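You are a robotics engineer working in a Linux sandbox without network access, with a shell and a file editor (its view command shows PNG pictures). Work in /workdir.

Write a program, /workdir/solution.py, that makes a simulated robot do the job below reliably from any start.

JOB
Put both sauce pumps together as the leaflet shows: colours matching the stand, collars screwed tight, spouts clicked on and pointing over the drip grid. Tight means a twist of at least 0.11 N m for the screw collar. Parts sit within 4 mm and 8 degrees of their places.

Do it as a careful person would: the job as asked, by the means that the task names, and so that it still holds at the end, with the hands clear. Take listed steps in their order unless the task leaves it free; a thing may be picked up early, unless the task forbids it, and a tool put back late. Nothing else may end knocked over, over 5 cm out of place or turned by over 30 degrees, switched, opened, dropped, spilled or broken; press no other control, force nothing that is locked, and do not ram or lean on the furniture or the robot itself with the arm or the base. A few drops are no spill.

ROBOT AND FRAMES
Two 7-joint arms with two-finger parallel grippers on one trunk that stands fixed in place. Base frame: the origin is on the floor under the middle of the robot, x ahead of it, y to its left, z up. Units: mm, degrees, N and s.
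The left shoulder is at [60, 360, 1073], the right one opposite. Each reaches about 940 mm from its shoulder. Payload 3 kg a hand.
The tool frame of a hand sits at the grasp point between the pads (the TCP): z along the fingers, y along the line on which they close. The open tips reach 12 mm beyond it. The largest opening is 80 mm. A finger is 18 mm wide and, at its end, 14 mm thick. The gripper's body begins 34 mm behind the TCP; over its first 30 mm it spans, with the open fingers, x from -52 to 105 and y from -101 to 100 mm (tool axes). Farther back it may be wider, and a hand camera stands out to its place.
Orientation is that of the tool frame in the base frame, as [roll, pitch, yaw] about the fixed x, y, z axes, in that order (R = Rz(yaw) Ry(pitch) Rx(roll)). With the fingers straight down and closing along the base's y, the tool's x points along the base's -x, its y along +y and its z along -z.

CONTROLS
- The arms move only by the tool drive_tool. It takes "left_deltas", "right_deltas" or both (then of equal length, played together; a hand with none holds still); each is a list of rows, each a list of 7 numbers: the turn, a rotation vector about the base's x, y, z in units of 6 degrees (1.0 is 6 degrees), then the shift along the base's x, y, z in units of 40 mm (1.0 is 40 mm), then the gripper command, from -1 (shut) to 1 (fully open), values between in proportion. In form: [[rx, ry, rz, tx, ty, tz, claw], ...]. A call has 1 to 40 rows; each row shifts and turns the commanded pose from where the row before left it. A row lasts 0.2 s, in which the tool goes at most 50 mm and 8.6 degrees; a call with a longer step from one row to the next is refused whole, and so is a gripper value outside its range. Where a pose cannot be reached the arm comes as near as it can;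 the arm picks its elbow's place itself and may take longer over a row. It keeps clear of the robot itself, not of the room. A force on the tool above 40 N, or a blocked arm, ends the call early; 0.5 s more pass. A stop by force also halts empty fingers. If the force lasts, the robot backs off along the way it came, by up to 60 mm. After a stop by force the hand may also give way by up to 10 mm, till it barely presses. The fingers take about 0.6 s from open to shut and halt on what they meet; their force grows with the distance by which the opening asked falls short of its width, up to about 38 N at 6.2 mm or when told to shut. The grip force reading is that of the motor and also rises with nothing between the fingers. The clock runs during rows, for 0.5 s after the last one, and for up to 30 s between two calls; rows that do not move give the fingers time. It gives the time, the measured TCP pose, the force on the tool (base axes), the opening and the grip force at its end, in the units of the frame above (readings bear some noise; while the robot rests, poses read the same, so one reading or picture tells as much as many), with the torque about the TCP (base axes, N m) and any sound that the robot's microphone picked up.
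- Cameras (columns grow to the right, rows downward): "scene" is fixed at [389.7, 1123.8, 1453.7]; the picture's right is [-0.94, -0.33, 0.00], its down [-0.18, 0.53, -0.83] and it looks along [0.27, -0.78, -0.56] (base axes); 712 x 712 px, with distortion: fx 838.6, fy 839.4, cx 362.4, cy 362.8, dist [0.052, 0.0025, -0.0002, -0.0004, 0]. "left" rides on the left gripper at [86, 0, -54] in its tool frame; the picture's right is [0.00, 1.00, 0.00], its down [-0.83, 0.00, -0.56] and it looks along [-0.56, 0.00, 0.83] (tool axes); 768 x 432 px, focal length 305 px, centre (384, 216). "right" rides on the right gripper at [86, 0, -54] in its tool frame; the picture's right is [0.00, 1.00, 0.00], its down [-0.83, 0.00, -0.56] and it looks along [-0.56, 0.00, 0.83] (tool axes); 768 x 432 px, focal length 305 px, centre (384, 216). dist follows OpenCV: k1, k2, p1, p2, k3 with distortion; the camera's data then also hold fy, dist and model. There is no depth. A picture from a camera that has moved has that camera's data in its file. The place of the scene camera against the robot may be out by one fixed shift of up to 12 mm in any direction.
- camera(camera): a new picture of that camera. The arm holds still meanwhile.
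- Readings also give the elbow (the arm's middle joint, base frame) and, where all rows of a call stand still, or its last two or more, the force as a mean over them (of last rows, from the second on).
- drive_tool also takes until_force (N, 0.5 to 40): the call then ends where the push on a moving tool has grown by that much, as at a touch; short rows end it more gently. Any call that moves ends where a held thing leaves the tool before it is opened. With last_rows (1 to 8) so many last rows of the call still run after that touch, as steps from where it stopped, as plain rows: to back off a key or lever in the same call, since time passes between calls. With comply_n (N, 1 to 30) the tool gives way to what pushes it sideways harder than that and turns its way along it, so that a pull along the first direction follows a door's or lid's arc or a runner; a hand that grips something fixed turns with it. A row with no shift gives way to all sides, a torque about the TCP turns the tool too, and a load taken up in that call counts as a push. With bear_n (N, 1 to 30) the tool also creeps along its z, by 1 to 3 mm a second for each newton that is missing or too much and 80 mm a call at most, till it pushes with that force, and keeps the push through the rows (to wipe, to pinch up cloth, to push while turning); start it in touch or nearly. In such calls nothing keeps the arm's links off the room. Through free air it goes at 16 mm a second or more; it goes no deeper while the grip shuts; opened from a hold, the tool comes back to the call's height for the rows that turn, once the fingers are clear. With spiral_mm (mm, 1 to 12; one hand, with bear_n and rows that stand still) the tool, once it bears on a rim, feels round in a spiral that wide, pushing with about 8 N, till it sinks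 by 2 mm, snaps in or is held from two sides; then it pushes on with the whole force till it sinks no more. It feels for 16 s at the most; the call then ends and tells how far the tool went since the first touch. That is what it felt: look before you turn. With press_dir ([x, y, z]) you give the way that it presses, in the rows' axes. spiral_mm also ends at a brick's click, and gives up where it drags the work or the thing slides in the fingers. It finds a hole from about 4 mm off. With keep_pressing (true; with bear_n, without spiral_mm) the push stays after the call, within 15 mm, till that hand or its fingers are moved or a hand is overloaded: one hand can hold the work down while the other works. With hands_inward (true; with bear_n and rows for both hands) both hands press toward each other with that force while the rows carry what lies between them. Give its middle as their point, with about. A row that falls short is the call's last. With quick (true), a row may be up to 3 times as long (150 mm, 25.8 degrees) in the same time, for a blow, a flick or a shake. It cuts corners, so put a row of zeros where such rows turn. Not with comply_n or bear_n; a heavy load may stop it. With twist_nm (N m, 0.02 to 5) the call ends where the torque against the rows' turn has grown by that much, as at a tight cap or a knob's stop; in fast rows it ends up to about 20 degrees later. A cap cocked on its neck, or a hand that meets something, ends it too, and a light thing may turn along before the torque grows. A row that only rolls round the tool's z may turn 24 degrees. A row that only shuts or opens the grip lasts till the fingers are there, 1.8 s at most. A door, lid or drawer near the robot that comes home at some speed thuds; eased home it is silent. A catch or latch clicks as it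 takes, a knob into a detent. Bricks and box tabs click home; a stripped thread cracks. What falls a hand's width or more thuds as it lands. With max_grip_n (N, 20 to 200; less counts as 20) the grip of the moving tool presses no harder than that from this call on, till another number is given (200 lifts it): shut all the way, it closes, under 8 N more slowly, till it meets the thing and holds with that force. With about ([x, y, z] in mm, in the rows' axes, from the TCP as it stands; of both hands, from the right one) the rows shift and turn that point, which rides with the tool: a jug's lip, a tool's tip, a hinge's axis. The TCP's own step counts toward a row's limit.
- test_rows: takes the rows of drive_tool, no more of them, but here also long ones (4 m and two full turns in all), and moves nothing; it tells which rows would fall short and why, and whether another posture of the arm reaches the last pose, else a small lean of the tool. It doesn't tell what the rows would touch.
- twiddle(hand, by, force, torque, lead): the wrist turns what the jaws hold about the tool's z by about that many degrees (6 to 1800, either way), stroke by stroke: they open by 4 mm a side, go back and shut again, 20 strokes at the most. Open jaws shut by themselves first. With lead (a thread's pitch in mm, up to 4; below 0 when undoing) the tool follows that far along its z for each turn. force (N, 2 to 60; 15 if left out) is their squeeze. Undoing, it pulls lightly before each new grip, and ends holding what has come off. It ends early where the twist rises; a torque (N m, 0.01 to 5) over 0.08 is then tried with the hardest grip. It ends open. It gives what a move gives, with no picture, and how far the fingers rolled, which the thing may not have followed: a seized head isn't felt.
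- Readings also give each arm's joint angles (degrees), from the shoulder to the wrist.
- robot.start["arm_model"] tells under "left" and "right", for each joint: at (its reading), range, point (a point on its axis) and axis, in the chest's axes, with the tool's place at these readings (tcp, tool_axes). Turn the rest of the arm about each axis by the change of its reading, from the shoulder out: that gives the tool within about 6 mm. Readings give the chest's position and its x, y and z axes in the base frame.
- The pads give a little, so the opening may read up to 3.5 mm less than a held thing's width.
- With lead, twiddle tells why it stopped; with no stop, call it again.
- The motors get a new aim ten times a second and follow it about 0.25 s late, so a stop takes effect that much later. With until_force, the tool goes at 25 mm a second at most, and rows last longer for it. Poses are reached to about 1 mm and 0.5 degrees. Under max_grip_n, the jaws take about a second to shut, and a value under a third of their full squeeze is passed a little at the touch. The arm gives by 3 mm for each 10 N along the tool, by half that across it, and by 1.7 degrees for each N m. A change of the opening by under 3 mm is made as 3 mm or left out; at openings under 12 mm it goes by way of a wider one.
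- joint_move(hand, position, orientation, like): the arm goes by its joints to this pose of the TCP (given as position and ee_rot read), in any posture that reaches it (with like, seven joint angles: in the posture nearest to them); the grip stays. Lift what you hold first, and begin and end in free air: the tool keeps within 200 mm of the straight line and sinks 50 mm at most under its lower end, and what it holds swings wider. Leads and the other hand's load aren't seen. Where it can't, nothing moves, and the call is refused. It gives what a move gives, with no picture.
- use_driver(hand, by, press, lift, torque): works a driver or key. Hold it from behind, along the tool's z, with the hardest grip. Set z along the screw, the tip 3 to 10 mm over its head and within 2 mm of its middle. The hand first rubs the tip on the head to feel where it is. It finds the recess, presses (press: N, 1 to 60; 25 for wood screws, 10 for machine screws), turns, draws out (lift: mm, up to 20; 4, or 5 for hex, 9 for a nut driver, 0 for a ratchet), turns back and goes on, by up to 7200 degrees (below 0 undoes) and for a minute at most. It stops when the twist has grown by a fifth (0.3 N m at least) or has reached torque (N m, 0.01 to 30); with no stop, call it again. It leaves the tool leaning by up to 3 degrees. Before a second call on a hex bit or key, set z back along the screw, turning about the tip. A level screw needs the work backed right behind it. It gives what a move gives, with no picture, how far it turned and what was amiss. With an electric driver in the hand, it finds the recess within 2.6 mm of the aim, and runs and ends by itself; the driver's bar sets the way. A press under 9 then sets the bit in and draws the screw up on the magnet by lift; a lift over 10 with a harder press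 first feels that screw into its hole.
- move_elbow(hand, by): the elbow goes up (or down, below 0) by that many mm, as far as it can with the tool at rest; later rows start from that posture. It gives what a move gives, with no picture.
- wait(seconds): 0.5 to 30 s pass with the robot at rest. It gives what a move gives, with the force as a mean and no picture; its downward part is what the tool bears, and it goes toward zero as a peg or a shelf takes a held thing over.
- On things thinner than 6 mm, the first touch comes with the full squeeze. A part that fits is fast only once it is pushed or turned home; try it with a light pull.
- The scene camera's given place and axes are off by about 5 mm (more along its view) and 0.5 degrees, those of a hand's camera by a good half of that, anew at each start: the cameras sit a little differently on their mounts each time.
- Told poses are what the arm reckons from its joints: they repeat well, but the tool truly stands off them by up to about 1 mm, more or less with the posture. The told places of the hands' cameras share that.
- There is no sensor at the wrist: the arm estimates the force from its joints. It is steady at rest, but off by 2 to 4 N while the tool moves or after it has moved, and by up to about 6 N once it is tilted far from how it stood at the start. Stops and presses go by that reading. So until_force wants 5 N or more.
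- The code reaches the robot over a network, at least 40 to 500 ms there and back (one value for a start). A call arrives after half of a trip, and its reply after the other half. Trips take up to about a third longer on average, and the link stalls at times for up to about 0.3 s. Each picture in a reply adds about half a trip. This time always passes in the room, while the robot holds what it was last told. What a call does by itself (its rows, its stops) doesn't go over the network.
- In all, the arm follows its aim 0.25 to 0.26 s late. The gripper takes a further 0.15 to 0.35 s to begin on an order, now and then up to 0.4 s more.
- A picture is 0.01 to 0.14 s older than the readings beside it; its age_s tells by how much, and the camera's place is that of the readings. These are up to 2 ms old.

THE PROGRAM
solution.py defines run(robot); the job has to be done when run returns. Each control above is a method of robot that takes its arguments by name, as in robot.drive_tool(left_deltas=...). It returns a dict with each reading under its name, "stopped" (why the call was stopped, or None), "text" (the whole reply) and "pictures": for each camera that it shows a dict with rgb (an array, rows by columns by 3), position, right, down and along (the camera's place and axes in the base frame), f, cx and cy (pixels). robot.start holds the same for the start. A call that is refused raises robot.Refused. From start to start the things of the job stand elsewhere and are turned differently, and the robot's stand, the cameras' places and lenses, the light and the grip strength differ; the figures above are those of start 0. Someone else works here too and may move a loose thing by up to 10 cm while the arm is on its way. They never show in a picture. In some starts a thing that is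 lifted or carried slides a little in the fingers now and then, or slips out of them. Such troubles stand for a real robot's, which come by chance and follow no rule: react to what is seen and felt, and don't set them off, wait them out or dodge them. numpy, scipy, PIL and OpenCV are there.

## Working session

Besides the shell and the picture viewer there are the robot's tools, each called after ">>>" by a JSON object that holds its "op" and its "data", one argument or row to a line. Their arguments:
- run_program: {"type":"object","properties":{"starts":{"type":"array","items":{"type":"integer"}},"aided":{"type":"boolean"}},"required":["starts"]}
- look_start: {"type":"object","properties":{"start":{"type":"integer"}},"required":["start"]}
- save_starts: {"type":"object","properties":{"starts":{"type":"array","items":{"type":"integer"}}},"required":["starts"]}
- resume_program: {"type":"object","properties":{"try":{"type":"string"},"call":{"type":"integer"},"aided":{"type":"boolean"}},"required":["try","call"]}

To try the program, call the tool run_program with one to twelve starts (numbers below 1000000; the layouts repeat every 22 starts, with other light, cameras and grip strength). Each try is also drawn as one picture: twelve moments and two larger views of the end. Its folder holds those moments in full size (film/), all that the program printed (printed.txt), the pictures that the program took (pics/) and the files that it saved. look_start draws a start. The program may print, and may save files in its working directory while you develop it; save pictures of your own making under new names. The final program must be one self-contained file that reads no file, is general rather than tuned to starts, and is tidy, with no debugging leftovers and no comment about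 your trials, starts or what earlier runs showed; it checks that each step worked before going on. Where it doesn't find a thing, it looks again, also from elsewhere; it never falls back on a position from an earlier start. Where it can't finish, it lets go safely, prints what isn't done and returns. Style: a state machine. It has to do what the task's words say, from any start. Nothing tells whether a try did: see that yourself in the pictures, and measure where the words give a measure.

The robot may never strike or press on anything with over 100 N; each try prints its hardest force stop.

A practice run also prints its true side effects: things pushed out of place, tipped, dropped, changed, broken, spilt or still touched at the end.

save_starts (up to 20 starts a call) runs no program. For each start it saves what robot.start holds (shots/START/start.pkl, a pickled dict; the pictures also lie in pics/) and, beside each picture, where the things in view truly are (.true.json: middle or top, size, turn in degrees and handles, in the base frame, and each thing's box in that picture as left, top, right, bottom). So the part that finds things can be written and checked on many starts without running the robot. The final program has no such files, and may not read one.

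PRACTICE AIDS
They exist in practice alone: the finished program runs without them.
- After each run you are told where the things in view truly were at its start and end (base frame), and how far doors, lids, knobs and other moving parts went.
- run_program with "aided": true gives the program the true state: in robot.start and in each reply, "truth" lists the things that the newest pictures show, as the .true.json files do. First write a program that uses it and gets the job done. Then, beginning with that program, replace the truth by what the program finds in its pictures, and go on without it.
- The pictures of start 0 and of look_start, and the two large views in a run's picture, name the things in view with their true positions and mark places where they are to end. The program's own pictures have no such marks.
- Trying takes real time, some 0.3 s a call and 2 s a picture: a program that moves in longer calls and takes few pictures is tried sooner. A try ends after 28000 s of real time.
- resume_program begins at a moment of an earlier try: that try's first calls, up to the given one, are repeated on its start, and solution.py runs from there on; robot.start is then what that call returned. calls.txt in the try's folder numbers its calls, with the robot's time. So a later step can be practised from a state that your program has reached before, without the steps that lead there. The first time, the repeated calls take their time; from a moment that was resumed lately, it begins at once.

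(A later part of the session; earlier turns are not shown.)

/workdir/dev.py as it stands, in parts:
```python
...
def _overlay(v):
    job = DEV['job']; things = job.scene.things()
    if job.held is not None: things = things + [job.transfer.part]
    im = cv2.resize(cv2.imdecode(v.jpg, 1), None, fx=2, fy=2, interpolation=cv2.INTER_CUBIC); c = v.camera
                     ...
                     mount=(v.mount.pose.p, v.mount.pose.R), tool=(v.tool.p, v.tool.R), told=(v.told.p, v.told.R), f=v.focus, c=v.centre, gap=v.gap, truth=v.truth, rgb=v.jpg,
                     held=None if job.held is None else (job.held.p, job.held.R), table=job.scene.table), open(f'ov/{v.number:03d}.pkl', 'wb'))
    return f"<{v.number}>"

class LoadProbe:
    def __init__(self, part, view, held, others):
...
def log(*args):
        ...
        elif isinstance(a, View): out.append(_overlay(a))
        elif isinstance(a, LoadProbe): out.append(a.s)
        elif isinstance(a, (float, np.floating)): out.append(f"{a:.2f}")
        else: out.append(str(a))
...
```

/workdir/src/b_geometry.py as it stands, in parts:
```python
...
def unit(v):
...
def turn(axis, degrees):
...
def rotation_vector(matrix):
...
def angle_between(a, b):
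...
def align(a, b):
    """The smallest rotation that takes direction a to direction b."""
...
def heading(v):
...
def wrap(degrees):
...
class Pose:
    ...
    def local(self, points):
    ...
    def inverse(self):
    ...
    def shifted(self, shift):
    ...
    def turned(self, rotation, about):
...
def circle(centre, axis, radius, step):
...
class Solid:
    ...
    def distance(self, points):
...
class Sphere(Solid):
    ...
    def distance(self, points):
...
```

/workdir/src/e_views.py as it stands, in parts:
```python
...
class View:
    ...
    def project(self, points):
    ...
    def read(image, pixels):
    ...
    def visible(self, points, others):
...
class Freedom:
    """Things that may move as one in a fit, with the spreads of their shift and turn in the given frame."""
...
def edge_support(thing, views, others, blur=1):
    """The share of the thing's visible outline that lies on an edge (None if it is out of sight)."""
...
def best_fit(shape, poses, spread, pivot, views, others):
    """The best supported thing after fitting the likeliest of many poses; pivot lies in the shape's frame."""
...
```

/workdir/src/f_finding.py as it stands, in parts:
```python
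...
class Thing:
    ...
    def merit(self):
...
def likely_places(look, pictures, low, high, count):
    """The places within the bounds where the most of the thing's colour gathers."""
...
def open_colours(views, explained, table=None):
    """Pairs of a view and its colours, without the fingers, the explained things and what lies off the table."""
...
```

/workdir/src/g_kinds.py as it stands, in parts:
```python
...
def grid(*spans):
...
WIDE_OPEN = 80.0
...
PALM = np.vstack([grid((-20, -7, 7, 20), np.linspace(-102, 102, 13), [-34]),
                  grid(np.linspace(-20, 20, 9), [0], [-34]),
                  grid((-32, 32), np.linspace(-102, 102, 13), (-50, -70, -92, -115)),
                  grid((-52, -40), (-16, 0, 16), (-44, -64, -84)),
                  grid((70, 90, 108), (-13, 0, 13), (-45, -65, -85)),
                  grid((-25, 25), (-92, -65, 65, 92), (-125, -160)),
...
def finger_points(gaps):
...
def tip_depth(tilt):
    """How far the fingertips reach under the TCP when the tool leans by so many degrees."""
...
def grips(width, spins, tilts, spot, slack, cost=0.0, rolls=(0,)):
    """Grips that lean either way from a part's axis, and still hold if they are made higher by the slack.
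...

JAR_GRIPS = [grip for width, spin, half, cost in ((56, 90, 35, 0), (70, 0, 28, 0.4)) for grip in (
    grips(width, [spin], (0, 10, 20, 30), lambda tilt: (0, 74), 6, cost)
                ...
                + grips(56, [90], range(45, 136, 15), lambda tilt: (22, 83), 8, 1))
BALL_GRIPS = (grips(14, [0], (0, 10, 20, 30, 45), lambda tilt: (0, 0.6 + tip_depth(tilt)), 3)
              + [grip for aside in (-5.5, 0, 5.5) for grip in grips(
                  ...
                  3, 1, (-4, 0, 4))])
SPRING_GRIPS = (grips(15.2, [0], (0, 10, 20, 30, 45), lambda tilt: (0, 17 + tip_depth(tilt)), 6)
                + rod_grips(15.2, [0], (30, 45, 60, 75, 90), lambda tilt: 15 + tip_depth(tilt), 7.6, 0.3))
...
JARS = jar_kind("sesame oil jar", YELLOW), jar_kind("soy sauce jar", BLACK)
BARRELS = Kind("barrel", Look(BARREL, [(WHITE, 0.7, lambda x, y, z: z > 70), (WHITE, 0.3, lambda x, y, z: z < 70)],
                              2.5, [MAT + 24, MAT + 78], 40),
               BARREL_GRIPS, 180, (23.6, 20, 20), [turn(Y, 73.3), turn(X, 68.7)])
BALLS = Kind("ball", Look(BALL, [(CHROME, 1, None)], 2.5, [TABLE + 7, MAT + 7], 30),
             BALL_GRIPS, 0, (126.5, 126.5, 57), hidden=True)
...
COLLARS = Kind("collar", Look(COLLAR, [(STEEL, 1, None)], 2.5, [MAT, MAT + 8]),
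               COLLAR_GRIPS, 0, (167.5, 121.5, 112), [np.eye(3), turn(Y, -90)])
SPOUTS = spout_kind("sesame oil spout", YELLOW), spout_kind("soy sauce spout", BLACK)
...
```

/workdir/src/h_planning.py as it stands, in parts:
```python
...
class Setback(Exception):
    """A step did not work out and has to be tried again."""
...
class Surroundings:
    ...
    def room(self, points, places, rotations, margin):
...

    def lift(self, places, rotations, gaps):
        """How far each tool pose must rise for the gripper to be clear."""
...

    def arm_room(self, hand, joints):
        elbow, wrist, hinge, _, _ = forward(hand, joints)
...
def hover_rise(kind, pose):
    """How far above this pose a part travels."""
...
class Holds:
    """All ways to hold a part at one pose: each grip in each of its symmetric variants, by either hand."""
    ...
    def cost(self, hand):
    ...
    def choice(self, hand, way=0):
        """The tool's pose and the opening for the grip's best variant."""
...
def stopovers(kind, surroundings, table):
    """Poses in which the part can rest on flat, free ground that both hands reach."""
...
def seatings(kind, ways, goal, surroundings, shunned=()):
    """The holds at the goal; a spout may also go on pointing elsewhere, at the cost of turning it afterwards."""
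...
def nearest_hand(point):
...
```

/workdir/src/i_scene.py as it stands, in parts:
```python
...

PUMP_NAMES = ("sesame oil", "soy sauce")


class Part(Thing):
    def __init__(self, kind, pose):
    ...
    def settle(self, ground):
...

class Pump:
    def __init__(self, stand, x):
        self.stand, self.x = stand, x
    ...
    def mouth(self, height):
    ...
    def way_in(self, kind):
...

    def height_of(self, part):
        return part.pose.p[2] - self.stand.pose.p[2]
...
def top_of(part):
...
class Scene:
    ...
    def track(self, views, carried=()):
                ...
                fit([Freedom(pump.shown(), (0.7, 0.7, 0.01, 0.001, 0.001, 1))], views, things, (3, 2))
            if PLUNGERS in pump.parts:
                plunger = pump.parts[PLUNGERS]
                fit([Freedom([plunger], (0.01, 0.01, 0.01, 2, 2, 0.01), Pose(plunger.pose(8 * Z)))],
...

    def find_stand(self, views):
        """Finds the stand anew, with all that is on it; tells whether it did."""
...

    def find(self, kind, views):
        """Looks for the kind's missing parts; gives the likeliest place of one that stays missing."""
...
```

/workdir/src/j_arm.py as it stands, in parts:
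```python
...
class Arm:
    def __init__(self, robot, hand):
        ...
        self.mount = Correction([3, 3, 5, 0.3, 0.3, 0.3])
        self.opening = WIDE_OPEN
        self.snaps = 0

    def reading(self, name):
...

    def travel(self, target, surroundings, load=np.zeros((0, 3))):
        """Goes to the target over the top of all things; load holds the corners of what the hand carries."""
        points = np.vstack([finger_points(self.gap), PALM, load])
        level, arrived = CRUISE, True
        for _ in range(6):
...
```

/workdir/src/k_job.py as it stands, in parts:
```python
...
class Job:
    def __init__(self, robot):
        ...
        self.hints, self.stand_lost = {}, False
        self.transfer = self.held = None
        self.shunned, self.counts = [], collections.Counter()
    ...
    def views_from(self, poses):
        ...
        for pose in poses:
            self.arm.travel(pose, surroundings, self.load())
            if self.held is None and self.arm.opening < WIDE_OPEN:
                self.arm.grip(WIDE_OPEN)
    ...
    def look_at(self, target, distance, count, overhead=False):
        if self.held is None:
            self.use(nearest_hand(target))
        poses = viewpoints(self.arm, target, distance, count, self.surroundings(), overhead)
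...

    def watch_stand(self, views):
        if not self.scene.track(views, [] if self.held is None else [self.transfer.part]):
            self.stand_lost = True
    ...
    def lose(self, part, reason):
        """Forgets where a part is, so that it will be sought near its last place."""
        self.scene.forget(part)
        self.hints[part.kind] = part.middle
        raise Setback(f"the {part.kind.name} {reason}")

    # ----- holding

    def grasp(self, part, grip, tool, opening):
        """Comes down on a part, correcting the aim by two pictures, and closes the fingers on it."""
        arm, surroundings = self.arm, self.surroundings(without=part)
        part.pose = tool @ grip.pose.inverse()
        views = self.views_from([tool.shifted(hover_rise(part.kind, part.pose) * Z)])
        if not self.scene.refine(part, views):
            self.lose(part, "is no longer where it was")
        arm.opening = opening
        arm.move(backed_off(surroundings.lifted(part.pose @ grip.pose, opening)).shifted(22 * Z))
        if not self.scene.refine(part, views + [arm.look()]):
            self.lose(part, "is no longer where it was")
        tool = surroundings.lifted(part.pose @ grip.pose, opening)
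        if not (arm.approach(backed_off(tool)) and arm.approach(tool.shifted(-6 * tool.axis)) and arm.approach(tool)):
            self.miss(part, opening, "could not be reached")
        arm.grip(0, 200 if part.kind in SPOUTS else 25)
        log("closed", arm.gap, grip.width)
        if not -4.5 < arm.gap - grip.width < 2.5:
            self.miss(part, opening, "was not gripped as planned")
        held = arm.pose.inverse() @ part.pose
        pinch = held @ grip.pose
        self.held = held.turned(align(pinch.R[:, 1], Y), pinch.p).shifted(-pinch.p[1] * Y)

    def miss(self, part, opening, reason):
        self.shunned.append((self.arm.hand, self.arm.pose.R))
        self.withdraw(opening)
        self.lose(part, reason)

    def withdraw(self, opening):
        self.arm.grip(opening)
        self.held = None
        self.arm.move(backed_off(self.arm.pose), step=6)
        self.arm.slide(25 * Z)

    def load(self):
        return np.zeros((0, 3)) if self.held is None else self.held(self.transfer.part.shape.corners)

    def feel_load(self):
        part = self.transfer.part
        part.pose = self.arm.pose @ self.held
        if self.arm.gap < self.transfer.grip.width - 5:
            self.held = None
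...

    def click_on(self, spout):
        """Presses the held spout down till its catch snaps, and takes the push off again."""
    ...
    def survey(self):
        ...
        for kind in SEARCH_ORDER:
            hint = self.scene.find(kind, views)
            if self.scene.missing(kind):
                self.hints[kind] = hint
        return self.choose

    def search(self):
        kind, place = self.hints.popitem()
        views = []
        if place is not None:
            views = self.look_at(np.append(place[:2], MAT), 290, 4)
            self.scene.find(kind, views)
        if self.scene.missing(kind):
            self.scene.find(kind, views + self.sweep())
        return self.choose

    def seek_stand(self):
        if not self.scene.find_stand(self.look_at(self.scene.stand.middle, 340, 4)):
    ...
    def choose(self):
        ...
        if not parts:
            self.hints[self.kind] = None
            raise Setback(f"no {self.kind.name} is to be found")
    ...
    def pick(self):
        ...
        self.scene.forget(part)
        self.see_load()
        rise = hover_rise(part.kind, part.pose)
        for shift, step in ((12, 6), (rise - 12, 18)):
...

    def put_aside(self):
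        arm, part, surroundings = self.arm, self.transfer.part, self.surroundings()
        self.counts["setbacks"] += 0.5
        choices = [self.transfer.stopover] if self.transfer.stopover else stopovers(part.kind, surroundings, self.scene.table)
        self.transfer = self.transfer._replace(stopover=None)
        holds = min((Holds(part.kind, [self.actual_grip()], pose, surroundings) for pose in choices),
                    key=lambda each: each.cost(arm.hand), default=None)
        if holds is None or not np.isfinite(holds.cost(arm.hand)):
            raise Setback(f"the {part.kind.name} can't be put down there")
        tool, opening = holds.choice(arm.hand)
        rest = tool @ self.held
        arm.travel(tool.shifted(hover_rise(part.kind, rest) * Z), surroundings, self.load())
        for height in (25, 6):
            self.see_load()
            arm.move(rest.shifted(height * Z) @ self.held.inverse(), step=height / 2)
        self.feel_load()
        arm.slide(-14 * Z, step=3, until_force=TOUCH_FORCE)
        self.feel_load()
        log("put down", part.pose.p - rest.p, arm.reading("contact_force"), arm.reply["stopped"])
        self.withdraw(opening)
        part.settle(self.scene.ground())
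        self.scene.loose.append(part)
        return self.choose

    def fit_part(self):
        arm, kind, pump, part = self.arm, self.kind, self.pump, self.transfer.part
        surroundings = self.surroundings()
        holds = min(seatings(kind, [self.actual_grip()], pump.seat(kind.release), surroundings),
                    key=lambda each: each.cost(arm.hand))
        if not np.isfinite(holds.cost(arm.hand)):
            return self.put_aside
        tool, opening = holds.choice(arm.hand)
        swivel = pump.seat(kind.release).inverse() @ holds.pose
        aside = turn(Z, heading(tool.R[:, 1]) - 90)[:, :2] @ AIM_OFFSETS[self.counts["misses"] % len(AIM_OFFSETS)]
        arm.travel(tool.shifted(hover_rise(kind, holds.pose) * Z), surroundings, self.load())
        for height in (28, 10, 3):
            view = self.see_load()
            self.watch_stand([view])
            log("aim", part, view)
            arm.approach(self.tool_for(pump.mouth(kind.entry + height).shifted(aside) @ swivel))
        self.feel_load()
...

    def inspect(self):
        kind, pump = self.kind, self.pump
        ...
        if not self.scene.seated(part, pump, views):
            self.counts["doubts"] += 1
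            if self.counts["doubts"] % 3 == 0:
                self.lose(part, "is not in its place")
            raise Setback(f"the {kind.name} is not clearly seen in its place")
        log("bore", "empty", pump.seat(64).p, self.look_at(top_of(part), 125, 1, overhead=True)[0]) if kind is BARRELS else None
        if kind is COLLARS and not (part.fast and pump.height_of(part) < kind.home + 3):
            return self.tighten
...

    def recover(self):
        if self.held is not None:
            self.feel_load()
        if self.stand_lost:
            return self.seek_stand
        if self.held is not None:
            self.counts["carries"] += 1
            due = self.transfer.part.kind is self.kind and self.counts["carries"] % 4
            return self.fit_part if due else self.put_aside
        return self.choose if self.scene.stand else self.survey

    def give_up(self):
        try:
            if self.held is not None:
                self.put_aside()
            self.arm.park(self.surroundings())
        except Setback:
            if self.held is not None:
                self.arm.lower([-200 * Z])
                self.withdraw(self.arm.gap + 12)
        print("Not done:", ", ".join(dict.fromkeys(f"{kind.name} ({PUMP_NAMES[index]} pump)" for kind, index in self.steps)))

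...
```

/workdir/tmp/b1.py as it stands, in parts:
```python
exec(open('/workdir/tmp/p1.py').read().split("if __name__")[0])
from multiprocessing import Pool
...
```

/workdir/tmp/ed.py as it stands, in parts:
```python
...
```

```bash
cd /workdir && python - <<'EOF'
exec(open('tmp/ed.py').read())
# ---- scene
sub('src/i_scene.py','''PUMP_NAMES = ("sesame oil", "soy sauce")
''','''PUMP_NAMES = ("sesame oil", "soy sauce")
PLUNGER_LEANS = [turn(lean, 1) for lean in grid(*[np.arange(-6, 6.1, 1.5)] * 2, [0]) if np.linalg.norm(lean) < 6.4]
BORE_SHADES = {BALLS: (48, 4, 0.42), SPRINGS: (85, 6, 0.56)}
''')
sub('src/i_scene.py','''class Pump:
    def __init__''','''class Load:
    """A part between the fingers. Its slides are followed against the last picture that showed it well."""

    def __init__(self, part, grip, tool):
        held = tool.inverse() @ part.pose
        pinch = held @ grip.pose
        self.part, self.planned = part, grip
        self.held = self.seen = held.turned(align(pinch.R[:, 1], Y), pinch.p).shifted(-pinch.p[1] * Y)
        self.reference, self.support = None, 0.0

    @property
    def grip(self):
        return self.planned._replace(pose=self.held.inverse())

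    def follow(self, view, others):
        shape, pose, closing = self.part.shape, view.tool @ self.seen, view.tool.R[:, 1]
        pivot = Pose(pose.local(view.tool.p) * Z, turn(Z, heading(closing @ pose.R) - 90))
        now = edge_support(Thing(shape, pose), [view], others) or 0
        if self.reference is None:
            self.refer_to(view, best_fit(shape, [pose], (1, 0.7, 1, 0.5, 1.5, 1), pivot, [view], others))
        elif now < 0.8 * self.support:
            down, widest = unit(closing[2] * closing - Z), 40 if now < self.support / 2 else 8
            fits = [best_fit(shape, [pose.turned(turn(closing, angle), pose(pivot.p)).shifted(drop * down)
                                     for angle, drop in grid(angles, drops)], spread, pivot, [view], others)
                    for angles, drops, spread in (([0], range(15), (0.5, 0.3, 1, 0.3, 0.5, 2)),
                                                  (range(-widest, widest + 1, 2), [0], (0.7, 0.3, 0.7, 0.3, 2, 2)),
                                                  (range(-8, 9, 2), range(0, 15, 2), (1, 0.3, 2, 0.3, 3, 2)))]
            best = fits[np.argmax([each.support - 0.04 * i for i, each in enumerate(fits)])]
            moved = view.tool.inverse() @ best.pose
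            earlier = edge_support(Thing(shape, self.reference.tool @ moved), [self.reference], []) or 0
            log("follow", self.support, now, earlier, [round(each.support, 2) for each in fits], best.middle - pose(shape.middle), rotation_vector(best.pose.R @ pose.R.T))
            if best.support > max(now + 0.15, earlier + 0.15, 0.85 * self.support, 0.5):
                log("SLID")
                self.held = moved @ self.seen.inverse() @ self.held
                self.refer_to(view, best)

    def refer_to(self, view, thing):
        self.reference, self.seen, self.support = view, view.tool.inverse() @ thing.pose, thing.support


class Pump:
    def __init__''')
sub('src/i_scene.py','''    def height_of(self, part):''','''    def leaning_plunger(self, views, others):
        """The plunger as it leans in the barrel, where it has play till the collar is on."""
        seat, pivot = self.seat(PLUNGERS.home), Pose(8 * Z)
        return best_fit(PLUNGER, [seat.turned(lean, seat(pivot.p)) for lean in PLUNGER_LEANS],
                        (0.5, 0.5, 0.3, 2, 2, 0.01), pivot, views, others)

    def shows_in_bore(self, kind, view):
        """Whether the bore's middle is as light, against its wall, as it is with the ball or the spring in it."""
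        def brightness(height, radii):
            points = np.vstack([circle(height * Z, Z, radius, 0.7)[:, :3] for radius in radii])
            return np.exp(2 * np.log(view.read(view.tones, view.project(self.parts[BARRELS].pose(points))).mean(1)).mean())

        height, radius, least = BORE_SHADES[kind]
        shade = brightness(height, range(1, radius + 1)) / brightness(92, [9.7])
        log("bore", kind.name, shade, view)
        return shade > least

    def height_of(self, part):''')
between('src/i_scene.py','''            if PLUNGERS in pump.parts:
                plunger = pump.parts[PLUNGERS]''','''    def find_stand''','''            if PLUNGERS in pump.parts and COLLARS not in pump.parts:
                self.track_plunger(pump, views, things)
        return True

    @staticmethod
    def track_plunger(pump, views, things):
        plunger = pump.parts[PLUNGERS]
        others = [thing for thing in things if thing is not plunger]
        tip = top_of(plunger) + circle(0 * Z, Z, 5, 3)[:, :3]
        if any(view.visible(tip, others).all() for view in views):
            leaning = pump.leaning_plunger(views, others)
            log("lean", top_of(leaning) - top_of(plunger), leaning.support, edge_support(plunger, views, others))
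            if leaning.support > max(edge_support(plunger, views, others) or 0, 0.45) + 0.05:
                plunger.pose = leaning.pose

    def seated(self, part, pump, views):
        """Fits a part on its pump to close views; tells whether it sits in its place."""
        kind, things = part.kind, self.things(without=part)
        trials = [Thing(kind.shape, part.pose.shifted((height - pump.height_of(part)) * Z))
                  for height in np.arange(kind.home, kind.release + 4, 4)]
        for trial in trials:
            fit([Freedom([trial], (1.5, 1.5, 1.5, 2, 2, 4))], views, things, (8, 5, 3, 2))
            trial.support = edge_support(trial, views, things) or 0
        best = pump.leaning_plunger(views, things) if kind is PLUNGERS else max(trials, key=Thing.merit)
        pocket = self.stand.pose.local(best.pose.p) - (pump.x, POCKET_Y, 0)
        log("inspect", Part(kind, best.pose), best.support, pocket, pump.spout_error(best), *views)
        if best.support < 0.5 or np.linalg.norm(pocket[:2]) > 5 or not kind.home - 3 < pocket[2] < kind.release + 3:
            return False
        part.pose = best.pose
        return True

''')
between('src/i_scene.py','''    def find(self, kind, views):''',None,'''    def find(self, kind, views, near=None):
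        """Looks for the kind's missing parts, all over the table or near a place; gives the doubtful places."""
        ground, (low, high), doubtful = self.ground(), self.bounds(), []
        if near is not None:
            middle = np.clip(near[:2], low, high)
            low, high = np.maximum(low, middle - SEARCH_RANGE), np.minimum(high, middle + SEARCH_RANGE)
        recogniser = recognise_ball if kind is BALLS else recognise
        for _ in range(3):
            if not self.missing(kind):
                break
            pictures = open_colours(views, self.leaflets + self.assembly() + self.loose, self.table)
            places = likely_places(kind.look, pictures, low, high, self.missing(kind) + (6 if kind is BALLS else 2))
            found, doubtful = [recogniser(kind.look, place, pictures, self.things(), ground) for place in places], []
            for thing in sorted(found, key=Thing.merit, reverse=True):
                if any(np.linalg.norm(thing.middle - part.middle) < 0.7 * kind.shape.radius
                       for part in self.loose if part.kind is kind):
                    continue
                if self.missing(kind) and convincing(kind, thing):
                    self.loose.append(Part(kind, thing.pose))
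                    self.loose[-1].settle(ground)
                    log("found", self.loose[-1], thing.support, thing.likeness)
                elif self.missing(kind) and thing.support > 0.15:
                    doubtful.append(thing.middle)
                    log("hint", kind.name, thing.middle, thing.support, thing.likeness)
        return doubtful[:self.missing(kind) + 1]


def convincing(kind, thing):
    if kind is BALLS:
        return thing.support >= 0.33 and thing.likeness >= 0.4 and thing.merit() >= 0.62
    return thing.support >= 0.58 and thing.likeness >= 0.2
''')
sub('src/i_scene.py','BORE_SHADES = {','SEARCH_RANGE = 180\nBORE_SHADES = {')
EOF
cat tmp/p1.py; cat tmp/sv.py
```

```text
# cache scenes from the surveys
import os; os.environ['OMP_NUM_THREADS']='1'; os.environ['OPENBLAS_NUM_THREADS']='1'
import sys,time,pickle; sys.path.insert(0,'/workdir/tmp')
from sv import *
def log(*a): pass
for f in ('a_head','b_geometry','c_shapes','d_kinematics','e_views','f_finding','g_kinds','h_planning','i_scene'): exec(open(f'/workdir/src/{f}.py').read())
cv2.setNumThreads(1); np.set_printoptions(precision=1,suppress=True,linewidth=170)
def toolpose(r,h): return Pose(r[h+'_position'],Rotation.from_euler('xyz',r[h+'_ee_rot'],degrees=True).as_matrix())
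def mkviews(S):
    mounts={h:Correction([3,3,5,.3,.3,.3]) for h in HANDS}; cit={}
    for v in S: cit.setdefault(v['hand'],toolpose(v['reply'],v['hand']).inverse()@camera_pose(v['pic']))
    return [View(v['pic'],mounts[v['hand']],cit[v['hand']],v['reply'][v['hand']+'_finger_gap']) for v in S]
def dump(sc): return dict(table=sc.table,racks=[(RACKS.index(t.shape),t.pose.p,t.pose.R) for t in sc.racks],stand=(sc.stand.pose.p,sc.stand.pose.R),leaf=[(t.pose.p,t.pose.R) for t in sc.leaflets],loose=[(t.kind.name,t.pose.p,t.pose.R) for t in sc.loose])
KN={k.name:k for k in SEARCH_ORDER}
def undump(d):
    sc=Scene(); sc.table=d['table']; sc.racks=[Thing(RACKS[i],Pose(p,R)) for i,p,R in d['racks']]; sc.stand=Thing(STAND,Pose(*d['stand']))
    sc.leaflets=[Thing(LEAFLET,Pose(*x)) for x in d['leaf']]; sc.loose=[Part(KN[n],Pose(p,R)) for n,p,R in d['loose']]
    sc.pumps=[Pump(sc.stand,x) for x in span(POCKET_X)]; return sc
if __name__=='__main__':
  for s in map(int,sys.argv[1:]):
    t0=time.time(); S=load(s); T=truths(S); V=mkviews(S); sc=Scene(); sc.furnish(V)
    for k in SEARCH_ORDER: sc.find(k,V)
    bad=[]
    for p in sc.loose:
        tr=min((x for x in T if p.kind.name in x['name']),key=lambda x:np.linalg.norm(x['centre']-p.middle)); d=p.middle-tr['centre']
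        tl=angle_between(p.pose.axis,Z); dt=min(abs(tl-tr['tilt']),abs(180-tl-tr['tilt']) if p.kind is SPRINGS else 999)*(p.kind is not BALLS)
        if np.linalg.norm(d)>2 or dt>3: bad.append((p.kind.name,d,round(tl),tr['tilt']))
    print(s,len(sc.loose),[k.name for k in SEARCH_ORDER if sc.missing(k)],bad,round(time.time()-t0),flush=True)
    pickle.dump(dump(sc),open(f'/workdir/tmp/scene{s%22}.pkl','wb'))
import pickle,glob,numpy as np
def load(s): return pickle.load(open(glob.glob(f'/workdir/runs/01[678]_start{s}/survey.pkl')[0],'rb'))
def truths(S):
    out=[]
    for v in S:
        for t in v['truth'] or []:
            if not any(o['name']==t['name'] and np.abs(np.subtract(o['centre'],t['centre'])).max()<5 for o in out): out.append(t)
    return out
```

```bash
cd /workdir && python - <<'EOF'
exec(open('tmp/ed.py').read())
f='src/k_job.py'
sub(f,"self.transfer = self.held = None","self.transfer = self.load = None")
sub(f,'''            self.arm.travel(pose, surroundings, self.load())
            if self.held is None and self.arm.opening < WIDE_OPEN:''','''            self.arm.travel(pose, surroundings)
            if self.arm.opening < WIDE_OPEN and not self.arm.load:''')
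sub(f,"self.transfer = self.load = None","self.transfer = None")
sub(f,'''        if self.held is None:
            self.use(nearest_hand(target))''','''        if not self.arm.load:
            self.use(nearest_hand(target))''')
sub(f,"[] if self.held is None else [self.transfer.part]","[self.arm.load.part] if self.arm.load else []")
sub(f,"self.hints[part.kind] = part.middle","self.hints[part.kind] = [part.middle]")
between(f,'''    def grasp(self''','''    def click_on''','''    def grasp(self, part, grip, tool, opening):
        """Comes down on a part, correcting the aim by two pictures, and closes the fingers on it."""
        arm, surroundings = self.arm, self.surroundings(without=part)

        def aim():
            if not self.scene.refine(part, views):
                self.lose(part, "is no longer where it was")
            return surroundings.lifted(part.pose @ grip.pose, opening, grip.slack)

        part.pose = tool @ grip.pose.inverse()
        views = self.views_from([tool.shifted(hover_rise(part.kind, part.pose) * Z)])
        tool, arm.opening = aim(), opening
        arm.move(backed_off(tool).shifted(22 * Z))
        views.append(arm.look())
        tool = aim()
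        if not (arm.approach(backed_off(tool)) and arm.approach(tool.shifted(-6 * tool.axis)) and arm.approach(tool)):
            self.miss(part, opening, "could not be reached")
        arm.grip(0, 200 if part.kind in (COLLARS, *SPOUTS) else 25)
        log("closed", arm.gap, grip.width)
        if not -4.5 < arm.gap - grip.width < 2.5:
            self.miss(part, opening, "was not gripped as planned")
        self.scene.forget(part)
        arm.load = Load(part, grip, arm.pose)

    def miss(self, part, opening, reason):
        self.shunned.append((self.arm.hand, self.arm.pose.R))
        self.withdraw(opening)
        self.lose(part, reason)

    def withdraw(self, opening):
        self.arm.grip(opening)
        self.arm.load = None
        self.arm.move(backed_off(self.arm.pose), step=6)
        self.arm.slide(25 * Z)

    def feel_load(self):
        """Checks by the fingers' gap that the part is still held. One lost over its pump may have fallen into place."""
        arm, load, part = self.arm, self.arm.load, self.arm.load.part
        part.pose = arm.pose @ load.held
        if arm.gap < load.planned.width - 5:
            arm.load = None
            if part.kind is self.kind and np.linalg.norm((part.pose.p - self.pump.seat(0).p)[:2]) < 12:
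                part.pose = self.upright(part.pose, self.pump.seat(part.kind.release))
                self.pump.parts[part.kind] = part
                raise Setback(f"the {part.kind.name} slipped out of the fingers over its pump")
            self.lose(part, "slipped out of the fingers")

    def see_load(self):
        """Takes a picture and follows in it how the part sits between the fingers."""
        self.feel_load()
        load, view = self.arm.load, self.arm.look()
        if load.part.kind is not BALLS:
            load.follow(view, self.scene.things())
        load.part.pose = view.tool @ load.held
        log("load", load.part, view.gap, view)
        return view

    def upright(self, pose, target):
        """The pose at the target's place that stands upright and fits the pump, and is nearest to the given one."""
        rotation = align(pose.axis, Z) @ pose.R
        if self.kind.period:
            fold = 360 / self.kind.period
            rotation = turn(Z, wrap(fold * (heading(target.R[:, 0]) - heading(rotation[:, 0]))) / fold) @ rotation
        return Pose(target.p, rotation)

''')
sub(f,'''            hint = self.scene.find(kind, views)
            if self.scene.missing(kind):
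                self.hints[kind] = hint
''','''            doubtful = self.scene.find(kind, views)
            if self.scene.missing(kind):
                self.hints[kind] = doubtful
''')
between(f,'''    def search(self):''','''    def seek_stand''','''    def search(self):
        """Seeks missing parts near the likely places, else over the whole table."""
        kind, places = self.hints.popitem()
        self.search_near(kind, places)
        if self.scene.missing(kind):
            self.counts["setbacks"] += 2
            self.search_near(kind, self.scene.find(kind, self.sweep()))
        return self.choose

''')
sub(f,'''    def watch_stand(self, views):''','''    def search_near(self, kind, places):
        for place in places:
            if self.scene.missing(kind):
                self.scene.find(kind, self.look_at(np.append(place[:2], MAT), 290, 4), place)

    def watch_stand(self, views):''')
sub(f,"self.hints[self.kind] = None","self.hints[self.kind] = []")
sub(f,'''        self.scene.forget(part)
        self.see_load()
        rise''','''        self.see_load()
        rise''')
between(f,'''    def put_aside(self):''','''    def inspect(self):''','''    def put_aside(self):
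        arm, load, part, surroundings = self.arm, self.arm.load, self.transfer.part, self.surroundings()
        self.counts["setbacks"] += 0.5
        planned, self.transfer = self.transfer.stopover, self.transfer._replace(stopover=None)
        choices = [planned] if planned else stopovers(part.kind, surroundings, self.scene.table)
        holds = min((Holds(part.kind, [load.grip], pose, surroundings) for pose in choices),
                    key=lambda each: each.cost(arm.hand), default=None)
        if holds is None or not np.isfinite(holds.cost(arm.hand)):
            raise Setback(f"the {part.kind.name} can't be put down there")
        tool, opening = holds.choice(arm.hand)
        rest = tool @ load.held
        arm.travel(tool.shifted(hover_rise(part.kind, rest) * Z), surroundings)
        self.see_load()
        arm.move(rest.shifted(30 * Z) @ load.held.inverse())
        self.see_load()
        if arm.approach(rest.shifted(6 * Z) @ load.held.inverse()):
            self.feel_load()
            arm.slide(-14 * Z, step=3, until_force=TOUCH_FORCE)
        self.feel_load()
        log("put down", part.pose.p - rest.p, arm.reading("contact_force"), arm.reply["stopped"])
        self.withdraw(opening)
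        part.settle(self.scene.ground())
        self.scene.loose.append(part)
        return self.choose

    def fit_part(self):
        arm, load, part, kind, pump = self.arm, self.arm.load, self.transfer.part, self.kind, self.pump
        surroundings, grip = self.surroundings(), load.grip
        holds = min(seatings(kind, [grip], pump.seat(kind.release), surroundings), key=lambda each: each.cost(arm.hand))
        if not np.isfinite(holds.cost(arm.hand)):
            return self.put_aside
        tool, opening = holds.choice(arm.hand)
        swivel = pump.seat(kind.release).inverse() @ holds.pose
        aside = turn(Z, heading(tool.R[:, 1]) - 90)[:, :2] @ AIM_OFFSETS[self.counts["misses"] % len(AIM_OFFSETS)]
        arm.travel(tool.shifted(hover_rise(kind, holds.pose) * Z), surroundings)
        for height in (28, 10, 3):
            self.watch_stand([self.see_load()])
            if angle_between(grip.pose.axis, load.grip.pose.axis) > 8:
                raise Setback(f"the {kind.name} has turned between the fingers")
            target = pump.mouth(kind.entry + height).shifted(aside) @ swivel
            arm.approach(self.upright(part.pose, target) @ load.held.inverse())
        self.feel_load()
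        arm.snaps = 0
        arm.lower(np.diff(pump.way_in(kind), axis=0))
        self.feel_load()
        short = part.pose.p[2] - pump.seat(kind.release).p[2]
        log("inserted", short, arm.reading("contact_force"), arm.reply["stopped"])
        if short > (8 if kind in JARS else 2.5):
            self.counts["misses"] += 1
            arm.slide((kind.entry - kind.release + 30 - short) * Z, step=8)
            raise Setback(f"the {kind.name} did not go in")
        if kind in SPOUTS:
            self.click_on(part)
        self.withdraw(opening)
        pump.parts[kind] = part
        return self.choose

    def inspect_bore(self):
        kind, pump = self.kind, self.pump
        views = self.look_at(top_of(pump.parts[BARRELS]), 125 + 10 * self.counts["doubts"], 1, overhead=True)
        self.watch_stand(views)
        if not any(pump.shows_in_bore(kind, view) for view in views):
            self.doubt(pump.parts[kind])
        return self.advance

''')
sub(f,'''            self.counts["doubts"] += 1
            if self.counts["doubts"] % 3 == 0:
                self.lose(part, "is not in its place")
            raise Setback(f"the {kind.name} is not clearly seen in its place")
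        log("bore", "empty", pump.seat(64).p, self.look_at(top_of(part), 125, 1, overhead=True)[0]) if kind is BARRELS else None
''','''            self.doubt(part)
''')
sub(f,'''    # ----- holding
''','''    def doubt(self, part):
        self.counts["doubts"] = (self.counts["doubts"] + 1) % 3
        if not self.counts["doubts"]:
            self.lose(part, "is not in its place")
        raise Setback(f"the {part.kind.name} is not clearly seen in its place")

    # ----- holding
''')
between(f,'''    def recover(self):''','''        print("Not done''','''    def recover(self):
        if self.arm.load:
            self.feel_load()
        if self.stand_lost:
            return self.seek_stand
        if self.arm.load:
            self.counts["carries"] += 1
            due = self.transfer.part.kind is self.kind and self.counts["carries"] % 4
            return self.fit_part if due else self.put_aside
        return self.choose if self.scene.stand else self.survey

    def give_up(self):
        try:
            if self.arm.load:
                self.put_aside()
            self.arm.park(self.surroundings())
        except Setback:
            if self.arm.load:
                self.arm.lower([-200 * Z])
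                self.withdraw(self.arm.gap + 12)
''')
f='src/j_arm.py'
sub(f,'''        self.opening = WIDE_OPEN
        self.snaps = 0
''','''        self.opening, self.load, self.snaps = WIDE_OPEN, None, 0
''')
sub(f,'''    def travel(self, target, surroundings, load=np.zeros((0, 3))):
        """Goes to the target over the top of all things; load holds the corners of what the hand carries."""
        points = np.vstack([finger_points(self.gap), PALM, load])
''','''    def travel(self, target, surroundings):
        """Goes to the target over the top of all things."""
        carried = [self.load.held(self.load.part.shape.corners)] if self.load else []
        points = np.vstack([finger_points(self.gap), PALM] + carried)
''')
f='src/h_planning.py'
between(f,'''    def lift(self''','''    def arm_room''','''    def lift(self, places, rotations, gaps, margin=2):
        """How far each tool pose must rise for the gripper to be clear."""
        return np.maximum(np.maximum(0.6 - self.room(finger_points(gaps), places, rotations, margin),
                                     2 - self.room(PALM, places, rotations, 3 * margin)), 0)

    def lifted(self, tool, gap, slack):
        """The tool's pose, raised by no more than the slack to be clear."""
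        wanted, needed = (self.lift(tool.p[None], tool.R[None], gap, margin)[0] for margin in (2, 0))
        if needed > slack + 1:
            raise Setback("there is no room for the planned grip")
        return tool.shifted((wanted if wanted <= slack else needed) * Z)

''')
f='src/g_kinds.py'
between(f,'''BALL_GRIPS = (''','''SPRING_GRIPS''','''BALL_GRIPS = (ball_grips([0], (0, 10, 20, 30, 45), 0, [0]) + ball_grips([-5.5], (5, 12, 20), 1, (-4, 0, 4))
              + ball_grips([0, 5.5], (5, 12, 20, 30, 45), 1, (-4, 0, 4)))
''')
sub(f,'''JAR_GRIPS = [''','''def ball_grips(offsets, tilts, cost, rolls):
    """Grips with the fingertips just clear of the table, as long as the ball's middle stays well inside the pads."""
    found = [grip for aside in offsets
             for grip in grips(14, [0], tilts, lambda tilt: (aside, 0.6 + tip_depth(tilt)), 0, cost, rolls)]
    found = [grip._replace(slack=min(9.3 - grip.pose.local(BALL.middle)[2], 3)) for grip in found]
    return [grip for grip in found if grip.slack > 0.3]


JAR_GRIPS = [''')
f='dev.py'
sub(f,"if job.held is not None: things = things + [job.transfer.part]","held = job.arm.load and job.arm.load.held\n    if held: things = things + [job.arm.load.part]")
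sub(f,"held=None if job.held is None else (job.held.p, job.held.R)","held=held and (held.p, held.R)")
between(f,"class LoadProbe:","def log(","")
sub(f,"        elif isinstance(a, LoadProbe): out.append(a.s)\n","")
EOF
python build.py && grep -n "self.held\|self.load()" src/k_job.py; (python tmp/p1.py 100 101 102 103 104 105 106 107 108 109 110 > tmp/o1.txt 2>&1 & python tmp/p1.py 111 112 113 114 115 116 117 118 119 120 121 > tmp/o2.txt 2>&1; wait); cat tmp/o1.txt tmp/o2.txt
```

```text
2148 lines
100 14 [] [('soy sauce jar', array([ 1.3, -2.4, -0.4]), 7, 7)] 20
101 14 [] [('sesame oil jar', array([0.6, 2. , 0.9]), 0, 0), ('sesame oil spout', array([-0.5,  2.1,  0. ]), 0, 0), ('collar', array([-0.5,  2.1,  0.4]), 0, 0)] 20
102 14 [] [] 21
103 14 [] [('ball', array([1., 2., 0.]), 0, 0)] 21
104 14 [] [('sesame oil jar', array([1.9, 1.5, 0.1]), 10, 10)] 17
105 14 [] [('sesame oil spout', array([-0.3,  2.1, -0. ]), 0, 0), ('soy sauce spout', array([-1.6, -1.2, -0.4]), 21, 21)] 25
106 14 [] [] 21
107 14 [] [('barrel', array([-0.6,  2. ,  0. ]), 0, 0)] 19
108 14 [] [('soy sauce jar', array([ 0.9, -2.2, -0. ]), 0, 0)] 22
109 14 [] [] 20
110 14 [] [] 18
111 14 [] [] 22
112 14 [] [('soy sauce spout', array([-1.2, -1.5,  0.6]), 3, 3)] 18
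113 14 [] [('collar', array([-1.1,  1.8,  0.3]), 0, 0)] 18
114 14 [] [('soy sauce jar', array([ 1.8, -0.5,  0.8]), 10, 11)] 24
115 13 ['plunger'] [] 22
116 14 [] [] 19
117 14 [] [('soy sauce jar', array([ 1.4, -1.4,  0.9]), 11, 11), ('barrel', array([ 1. , -1.4,  1.1]), 73, 73), ('barrel', array([1.1, 1.2, 1.4]), 73, 73), ('sesame oil spout', array([0.2, 0. , 0.7]), 3, 0)] 20
118 14 [] [('soy sauce jar', array([ 0.2, -1.8,  1.2]), 8, 8)] 21
119 14 [] [] 20
120 14 [] [('barrel', array([ 0.7, -2. ,  0. ]), 0, 0), ('ball', array([ 0. , -3.5,  0. ]), 0, 0)] 23
121 14 [] [('sesame oil jar', array([0.7, 2.1, 0.7]), 1, 0), ('soy sauce spout', array([-1.2, -1.6, -0. ]), 0, 0), ('plunger', array([0. , 0.7, 1.6]), 91, 95)] 21
```

```bash
cd /workdir
cat > tmp/c3.py <<'EOF'
exec(open('/workdir/tmp/p1.py').read().split("if __name__")[0])
def one(s):
    S=load(s); T=truths(S); V=mkviews(S); sc=Scene(); sc.furnish(V); out=[]
    old=globals()['convincing']
    def spy(kind,t):
        tr=min((x for x in T if kind.name in x['name']),key=lambda x:np.linalg.norm(x['centre']-t.middle))
        out.append((s,kind.name,np.linalg.norm(tr['centre']-t.middle),t.support,t.likeness,tr['tilt'])); return old(kind,t)
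    globals()['convincing']=spy
    for k in SEARCH_ORDER: sc.find(k,V)
    n=len(out)
    # what would be taken for an extra one?
    sc.missing=lambda k: 1
    globals()['convincing']=lambda k,t: spy(k,t) and False
    for k in SEARCH_ORDER:
        pictures = open_colours(V, sc.leaflets + sc.assembly() + sc.loose, sc.table)
        for p in likely_places(k.look,pictures,*sc.bounds(),3): spy(k,(recognise_ball if k is BALLS else recognise)(k.look,p,pictures,sc.things(),sc.ground()))
    globals()['convincing']=old
    return out
if __name__=='__main__':
    from multiprocessing import Pool
    with Pool(2) as p: R=sum(p.map(one,range(100,122),1),[])
    pickle.dump(R,open('/workdir/tmp/conv.pkl','wb'))
    np.set_printoptions(precision=2)
    for k in SEARCH_ORDER:
        t=np.array([r[3:5] for r in R if r[1]==k.name and r[2]<4]); f=sorted([r for r in R if r[1]==k.name and r[2]>=4],key=lambda r:-r[3]-.5*r[4])
        print(k.name,'true sup',np.percentile(t[:,0],[0,10,50]),'lik',np.percentile(t[:,1],[0,10,50]),'false',[(r[0],round(r[2]),round(r[3],2),round(r[4],2)) for r in f[:4]])
    print([(r[0],round(r[3],2),round(r[4],2),r[5]) for r in R if r[1]=='plunger' and r[2]<4 and r[4]<.35])
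EOF
python tmp/c3.py
```

```text
sesame oil jar true sup [0.67 0.75 0.8 ] lik [0.39 0.43 0.54] false []
soy sauce jar true sup [0.66 0.7  0.76] lik [0.4  0.5  0.55] false []
barrel true sup [0.59 0.78 0.85] lik [0.21 0.35 0.43] false [(113, 42, 0.32, 0.19), (113, 300, 0.26, -0.34)]
sesame oil spout true sup [0.61 0.81 0.87] lik [0.23 0.4  0.52] false []
soy sauce spout true sup [0.78 0.83 0.87] lik [0.45 0.47 0.51] false [(112, 333, 0.61, 0.05), (101, 633, 0.6, 0.04), (120, 384, 0.6, 0.01), (113, 304, 0.49, 0.11)]
collar true sup [0.77 0.83 0.85] lik [0.5  0.54 0.59] false [(101, 297, 0.55, 0.05), (120, 357, 0.45, 0.03), (101, 80, 0.26, -0.2), (114, 187, 0.3, -0.31)]
plunger true sup [0.68 0.76 0.83] lik [0.13 0.19 0.31] false [(101, 263, 0.67, 0.03), (106, 304, 0.56, 0.02)]
spring true sup [0.71 0.75 0.81] lik [0.36 0.4  0.48] false [(112, 201, 0.76, 0.2), (106, 168, 0.64, 0.19), (104, 213, 0.53, 0.36), (101, 200, 0.66, 0.08)]
ball true sup [0.44 0.58 0.69] lik [0.49 0.54 0.66] false [(106, 218, 0.36, 0.32), (120, 402, 0.13, 0.77), (104, 50, 0.37, 0.25), (112, 147, 0.4, 0.17)]
[(100, 0.85, 0.28, 0), (101, 0.86, 0.3, 0), (101, 0.82, 0.3, 0), (102, 0.82, 0.22, 0), (103, 0.85, 0.33, 0), (103, 0.8, 0.17, 0), (103, 0.79, 0.2, 0), (105, 0.86, 0.26, 0), (106, 0.79, 0.27, 0), (107, 0.86, 0.32, 0), (108, 0.77, 0.25, 0), (109, 0.83, 0.24, 0), (110, 0.82, 0.32, 0), (110, 0.81, 0.3, 0), (111, 0.85, 0.31, 0), (111, 0.74, 0.23, 0), (112, 0.85, 0.29, 0), (114, 0.87, 0.3, 0), (114, 0.72, 0.34, 0), (115, 0.76, 0.13, 0), (115, 0.76, 0.13, 0), (115, 0.76, 0.14, 0), (115, 0.76, 0.16, 0), (116, 0.9, 0.28, 0), (117, 0.79, 0.23, 0), (118, 0.88, 0.29, 0), (119, 0.84, 0.28, 0), (120, 0.88, 0.31, 0)]
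```

```bash
cd /workdir && python - <<'EOF'
exec(open('tmp/ed.py').read())
between('src/i_scene.py','''def convincing''',None,'''def convincing(kind, thing):
    support, likeness = LEAST_SUPPORT_AND_LIKENESS.get(kind, (0.55, 0.17))
    return thing.support >= support and thing.likeness >= likeness
''')
sub('src/i_scene.py','SEARCH_RANGE = 180\n','SEARCH_RANGE = 180\nLEAST_SUPPORT_AND_LIKENESS = {BARRELS: (0.5, 0.12), BALLS: (0.33, 0.42), SPRINGS: (0.58, 0.27), PLUNGERS: (0.58, 0.08)}\n')
EOF
cat > tmp/c4.py <<'EOF'
exec(open('/workdir/tmp/ov.py').read())
from scipy.spatial import ConvexHull
def rests(kind,com=None):
    sh=kind.shape; P=sh.corners
    if com is None:
        g=np.random.default_rng(0).uniform(P.min(0),P.max(0),(200000,3)); com=g[sh.distance(g)<0].mean(0)
    H=ConvexHull(P); eq=np.unique(H.equations.round(4),axis=0); out=[]
    D=unit(np.random.default_rng(1).normal(size=(1500,3)))
    for it in range(600):
        h=((P-com)@D.T); c=(P-com)[h.argmax(0)]; g=c-(c*D).sum(1,keepdims=True)*D; D=unit(D-unit(g)*(0.02 if it<450 else .002))
    for d in D:
        key=(round(angle_between(-d,Z)/4)*4, 0 if not kind.period or abs(d[2])>.98 else round(heading(-d)%kind.period/20)*20%kind.period)
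        out.append((key,d))
    c=collections.Counter(k for k,_ in out)
    return com,[(k,n/1500,[d for kk,d in out if kk==k][0]) for k,n in c.most_common() if n>10]
if __name__=='__main__':
  for k in SEARCH_ORDER[1:-1]:
    com,r=rests(k); print(k.name,com,[(a,round(b,2),round(angle_between(-d,Z),1),round(heading(-d))) for a,b,d in r])
  v,things=load('020_start9',162); sp=nearest(things,np.array([795,553,764])); print(sp.kind.name,sp.pose.p,(Z@sp.pose.R).round(2).tolist())
  for t in things:
    if isinstance(t,Part) and np.linalg.norm(t.middle-sp.middle)<150: print(t.kind.name,t.middle)
  cv2.imwrite('/workdir/tmp/m.png',crop(v,sp.middle,120,480,[sp],things))
EOF
python tmp/c4.py
```

```text
soy sauce jar [ 0.  -0.1 45.2] [((92, 0), 0.26, 90.0, 0), ((88, 0), 0.21, 90.0, 0), ((0, 0), 0.11, 0.0, 90), ((180, 0), 0.11, 180.0, 115), ((88, 100), 0.09, 89.9, -90), ((88, 80), 0.09, 89.9, 90), ((92, 100), 0.07, 90.1, 90), ((92, 80), 0.06, 90.1, 90)]
barrel [ 0.1  0.  73.9] [((72, 0), 0.41, 73.3, 0), ((68, 80), 0.16, 68.8, -90), ((128, 0), 0.14, 129.8, 0), ((68, 100), 0.13, 68.7, 90), ((140, 80), 0.06, 140.8, -90), ((140, 100), 0.05, 140.7, -90), ((180, 0), 0.03, 179.9, 3), ((152, 120), 0.01, 150.7, 124), ((152, 60), 0.01, 150.6, 56)]
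sesame oil spout [ 0.  -6.1 11.6] [((180, 0), 0.28, 179.9, -83), ((0, 0), 0.24, 0.1, 97), ((88, 180), 0.11, 89.9, 171), ((92, 0), 0.11, 90.0, 9), ((92, 180), 0.11, 90.0, 171), ((88, 0), 0.11, 89.9, 9), ((92, 260), 0.01, 90.0, -101), ((92, 280), 0.01, 90.0, -79), ((88, 260), 0.01, 90.0, -101)]
soy sauce spout [ 0.  -6.1 11.6] [((180, 0), 0.28, 179.9, -83), ((0, 0), 0.24, 0.1, 97), ((88, 180), 0.11, 89.9, 171), ((92, 0), 0.11, 90.0, 9), ((92, 180), 0.11, 90.0, 171), ((88, 0), 0.11, 89.9, 9), ((92, 260), 0.01, 90.0, -101), ((92, 280), 0.01, 90.0, -79), ((88, 260), 0.01, 90.0, -101)]
collar [ 0.  -0.   9.4] [((92, 0), 0.3, 90.0, -169), ((0, 0), 0.29, 0.1, -85), ((180, 0), 0.27, 179.9, -39), ((88, 0), 0.14, 90.0, -124)]
plunger [ 0.  -0.  23.9] [((96, 0), 0.97, 94.1, -124), ((0, 0), 0.03, 0.0, 45)]
spring [ 0. -0. 17.] [((92, 0), 0.46, 90.0, -56), ((88, 0), 0.46, 89.9, -124), ((0, 0), 0.04, 0.0, 49), ((180, 0), 0.04, 179.9, 46)]
sesame oil spout [735.6 571.9 748.2] [-0.0, 0.0, 1.0]
sesame oil spout [710.3 580.1 759.2]
```

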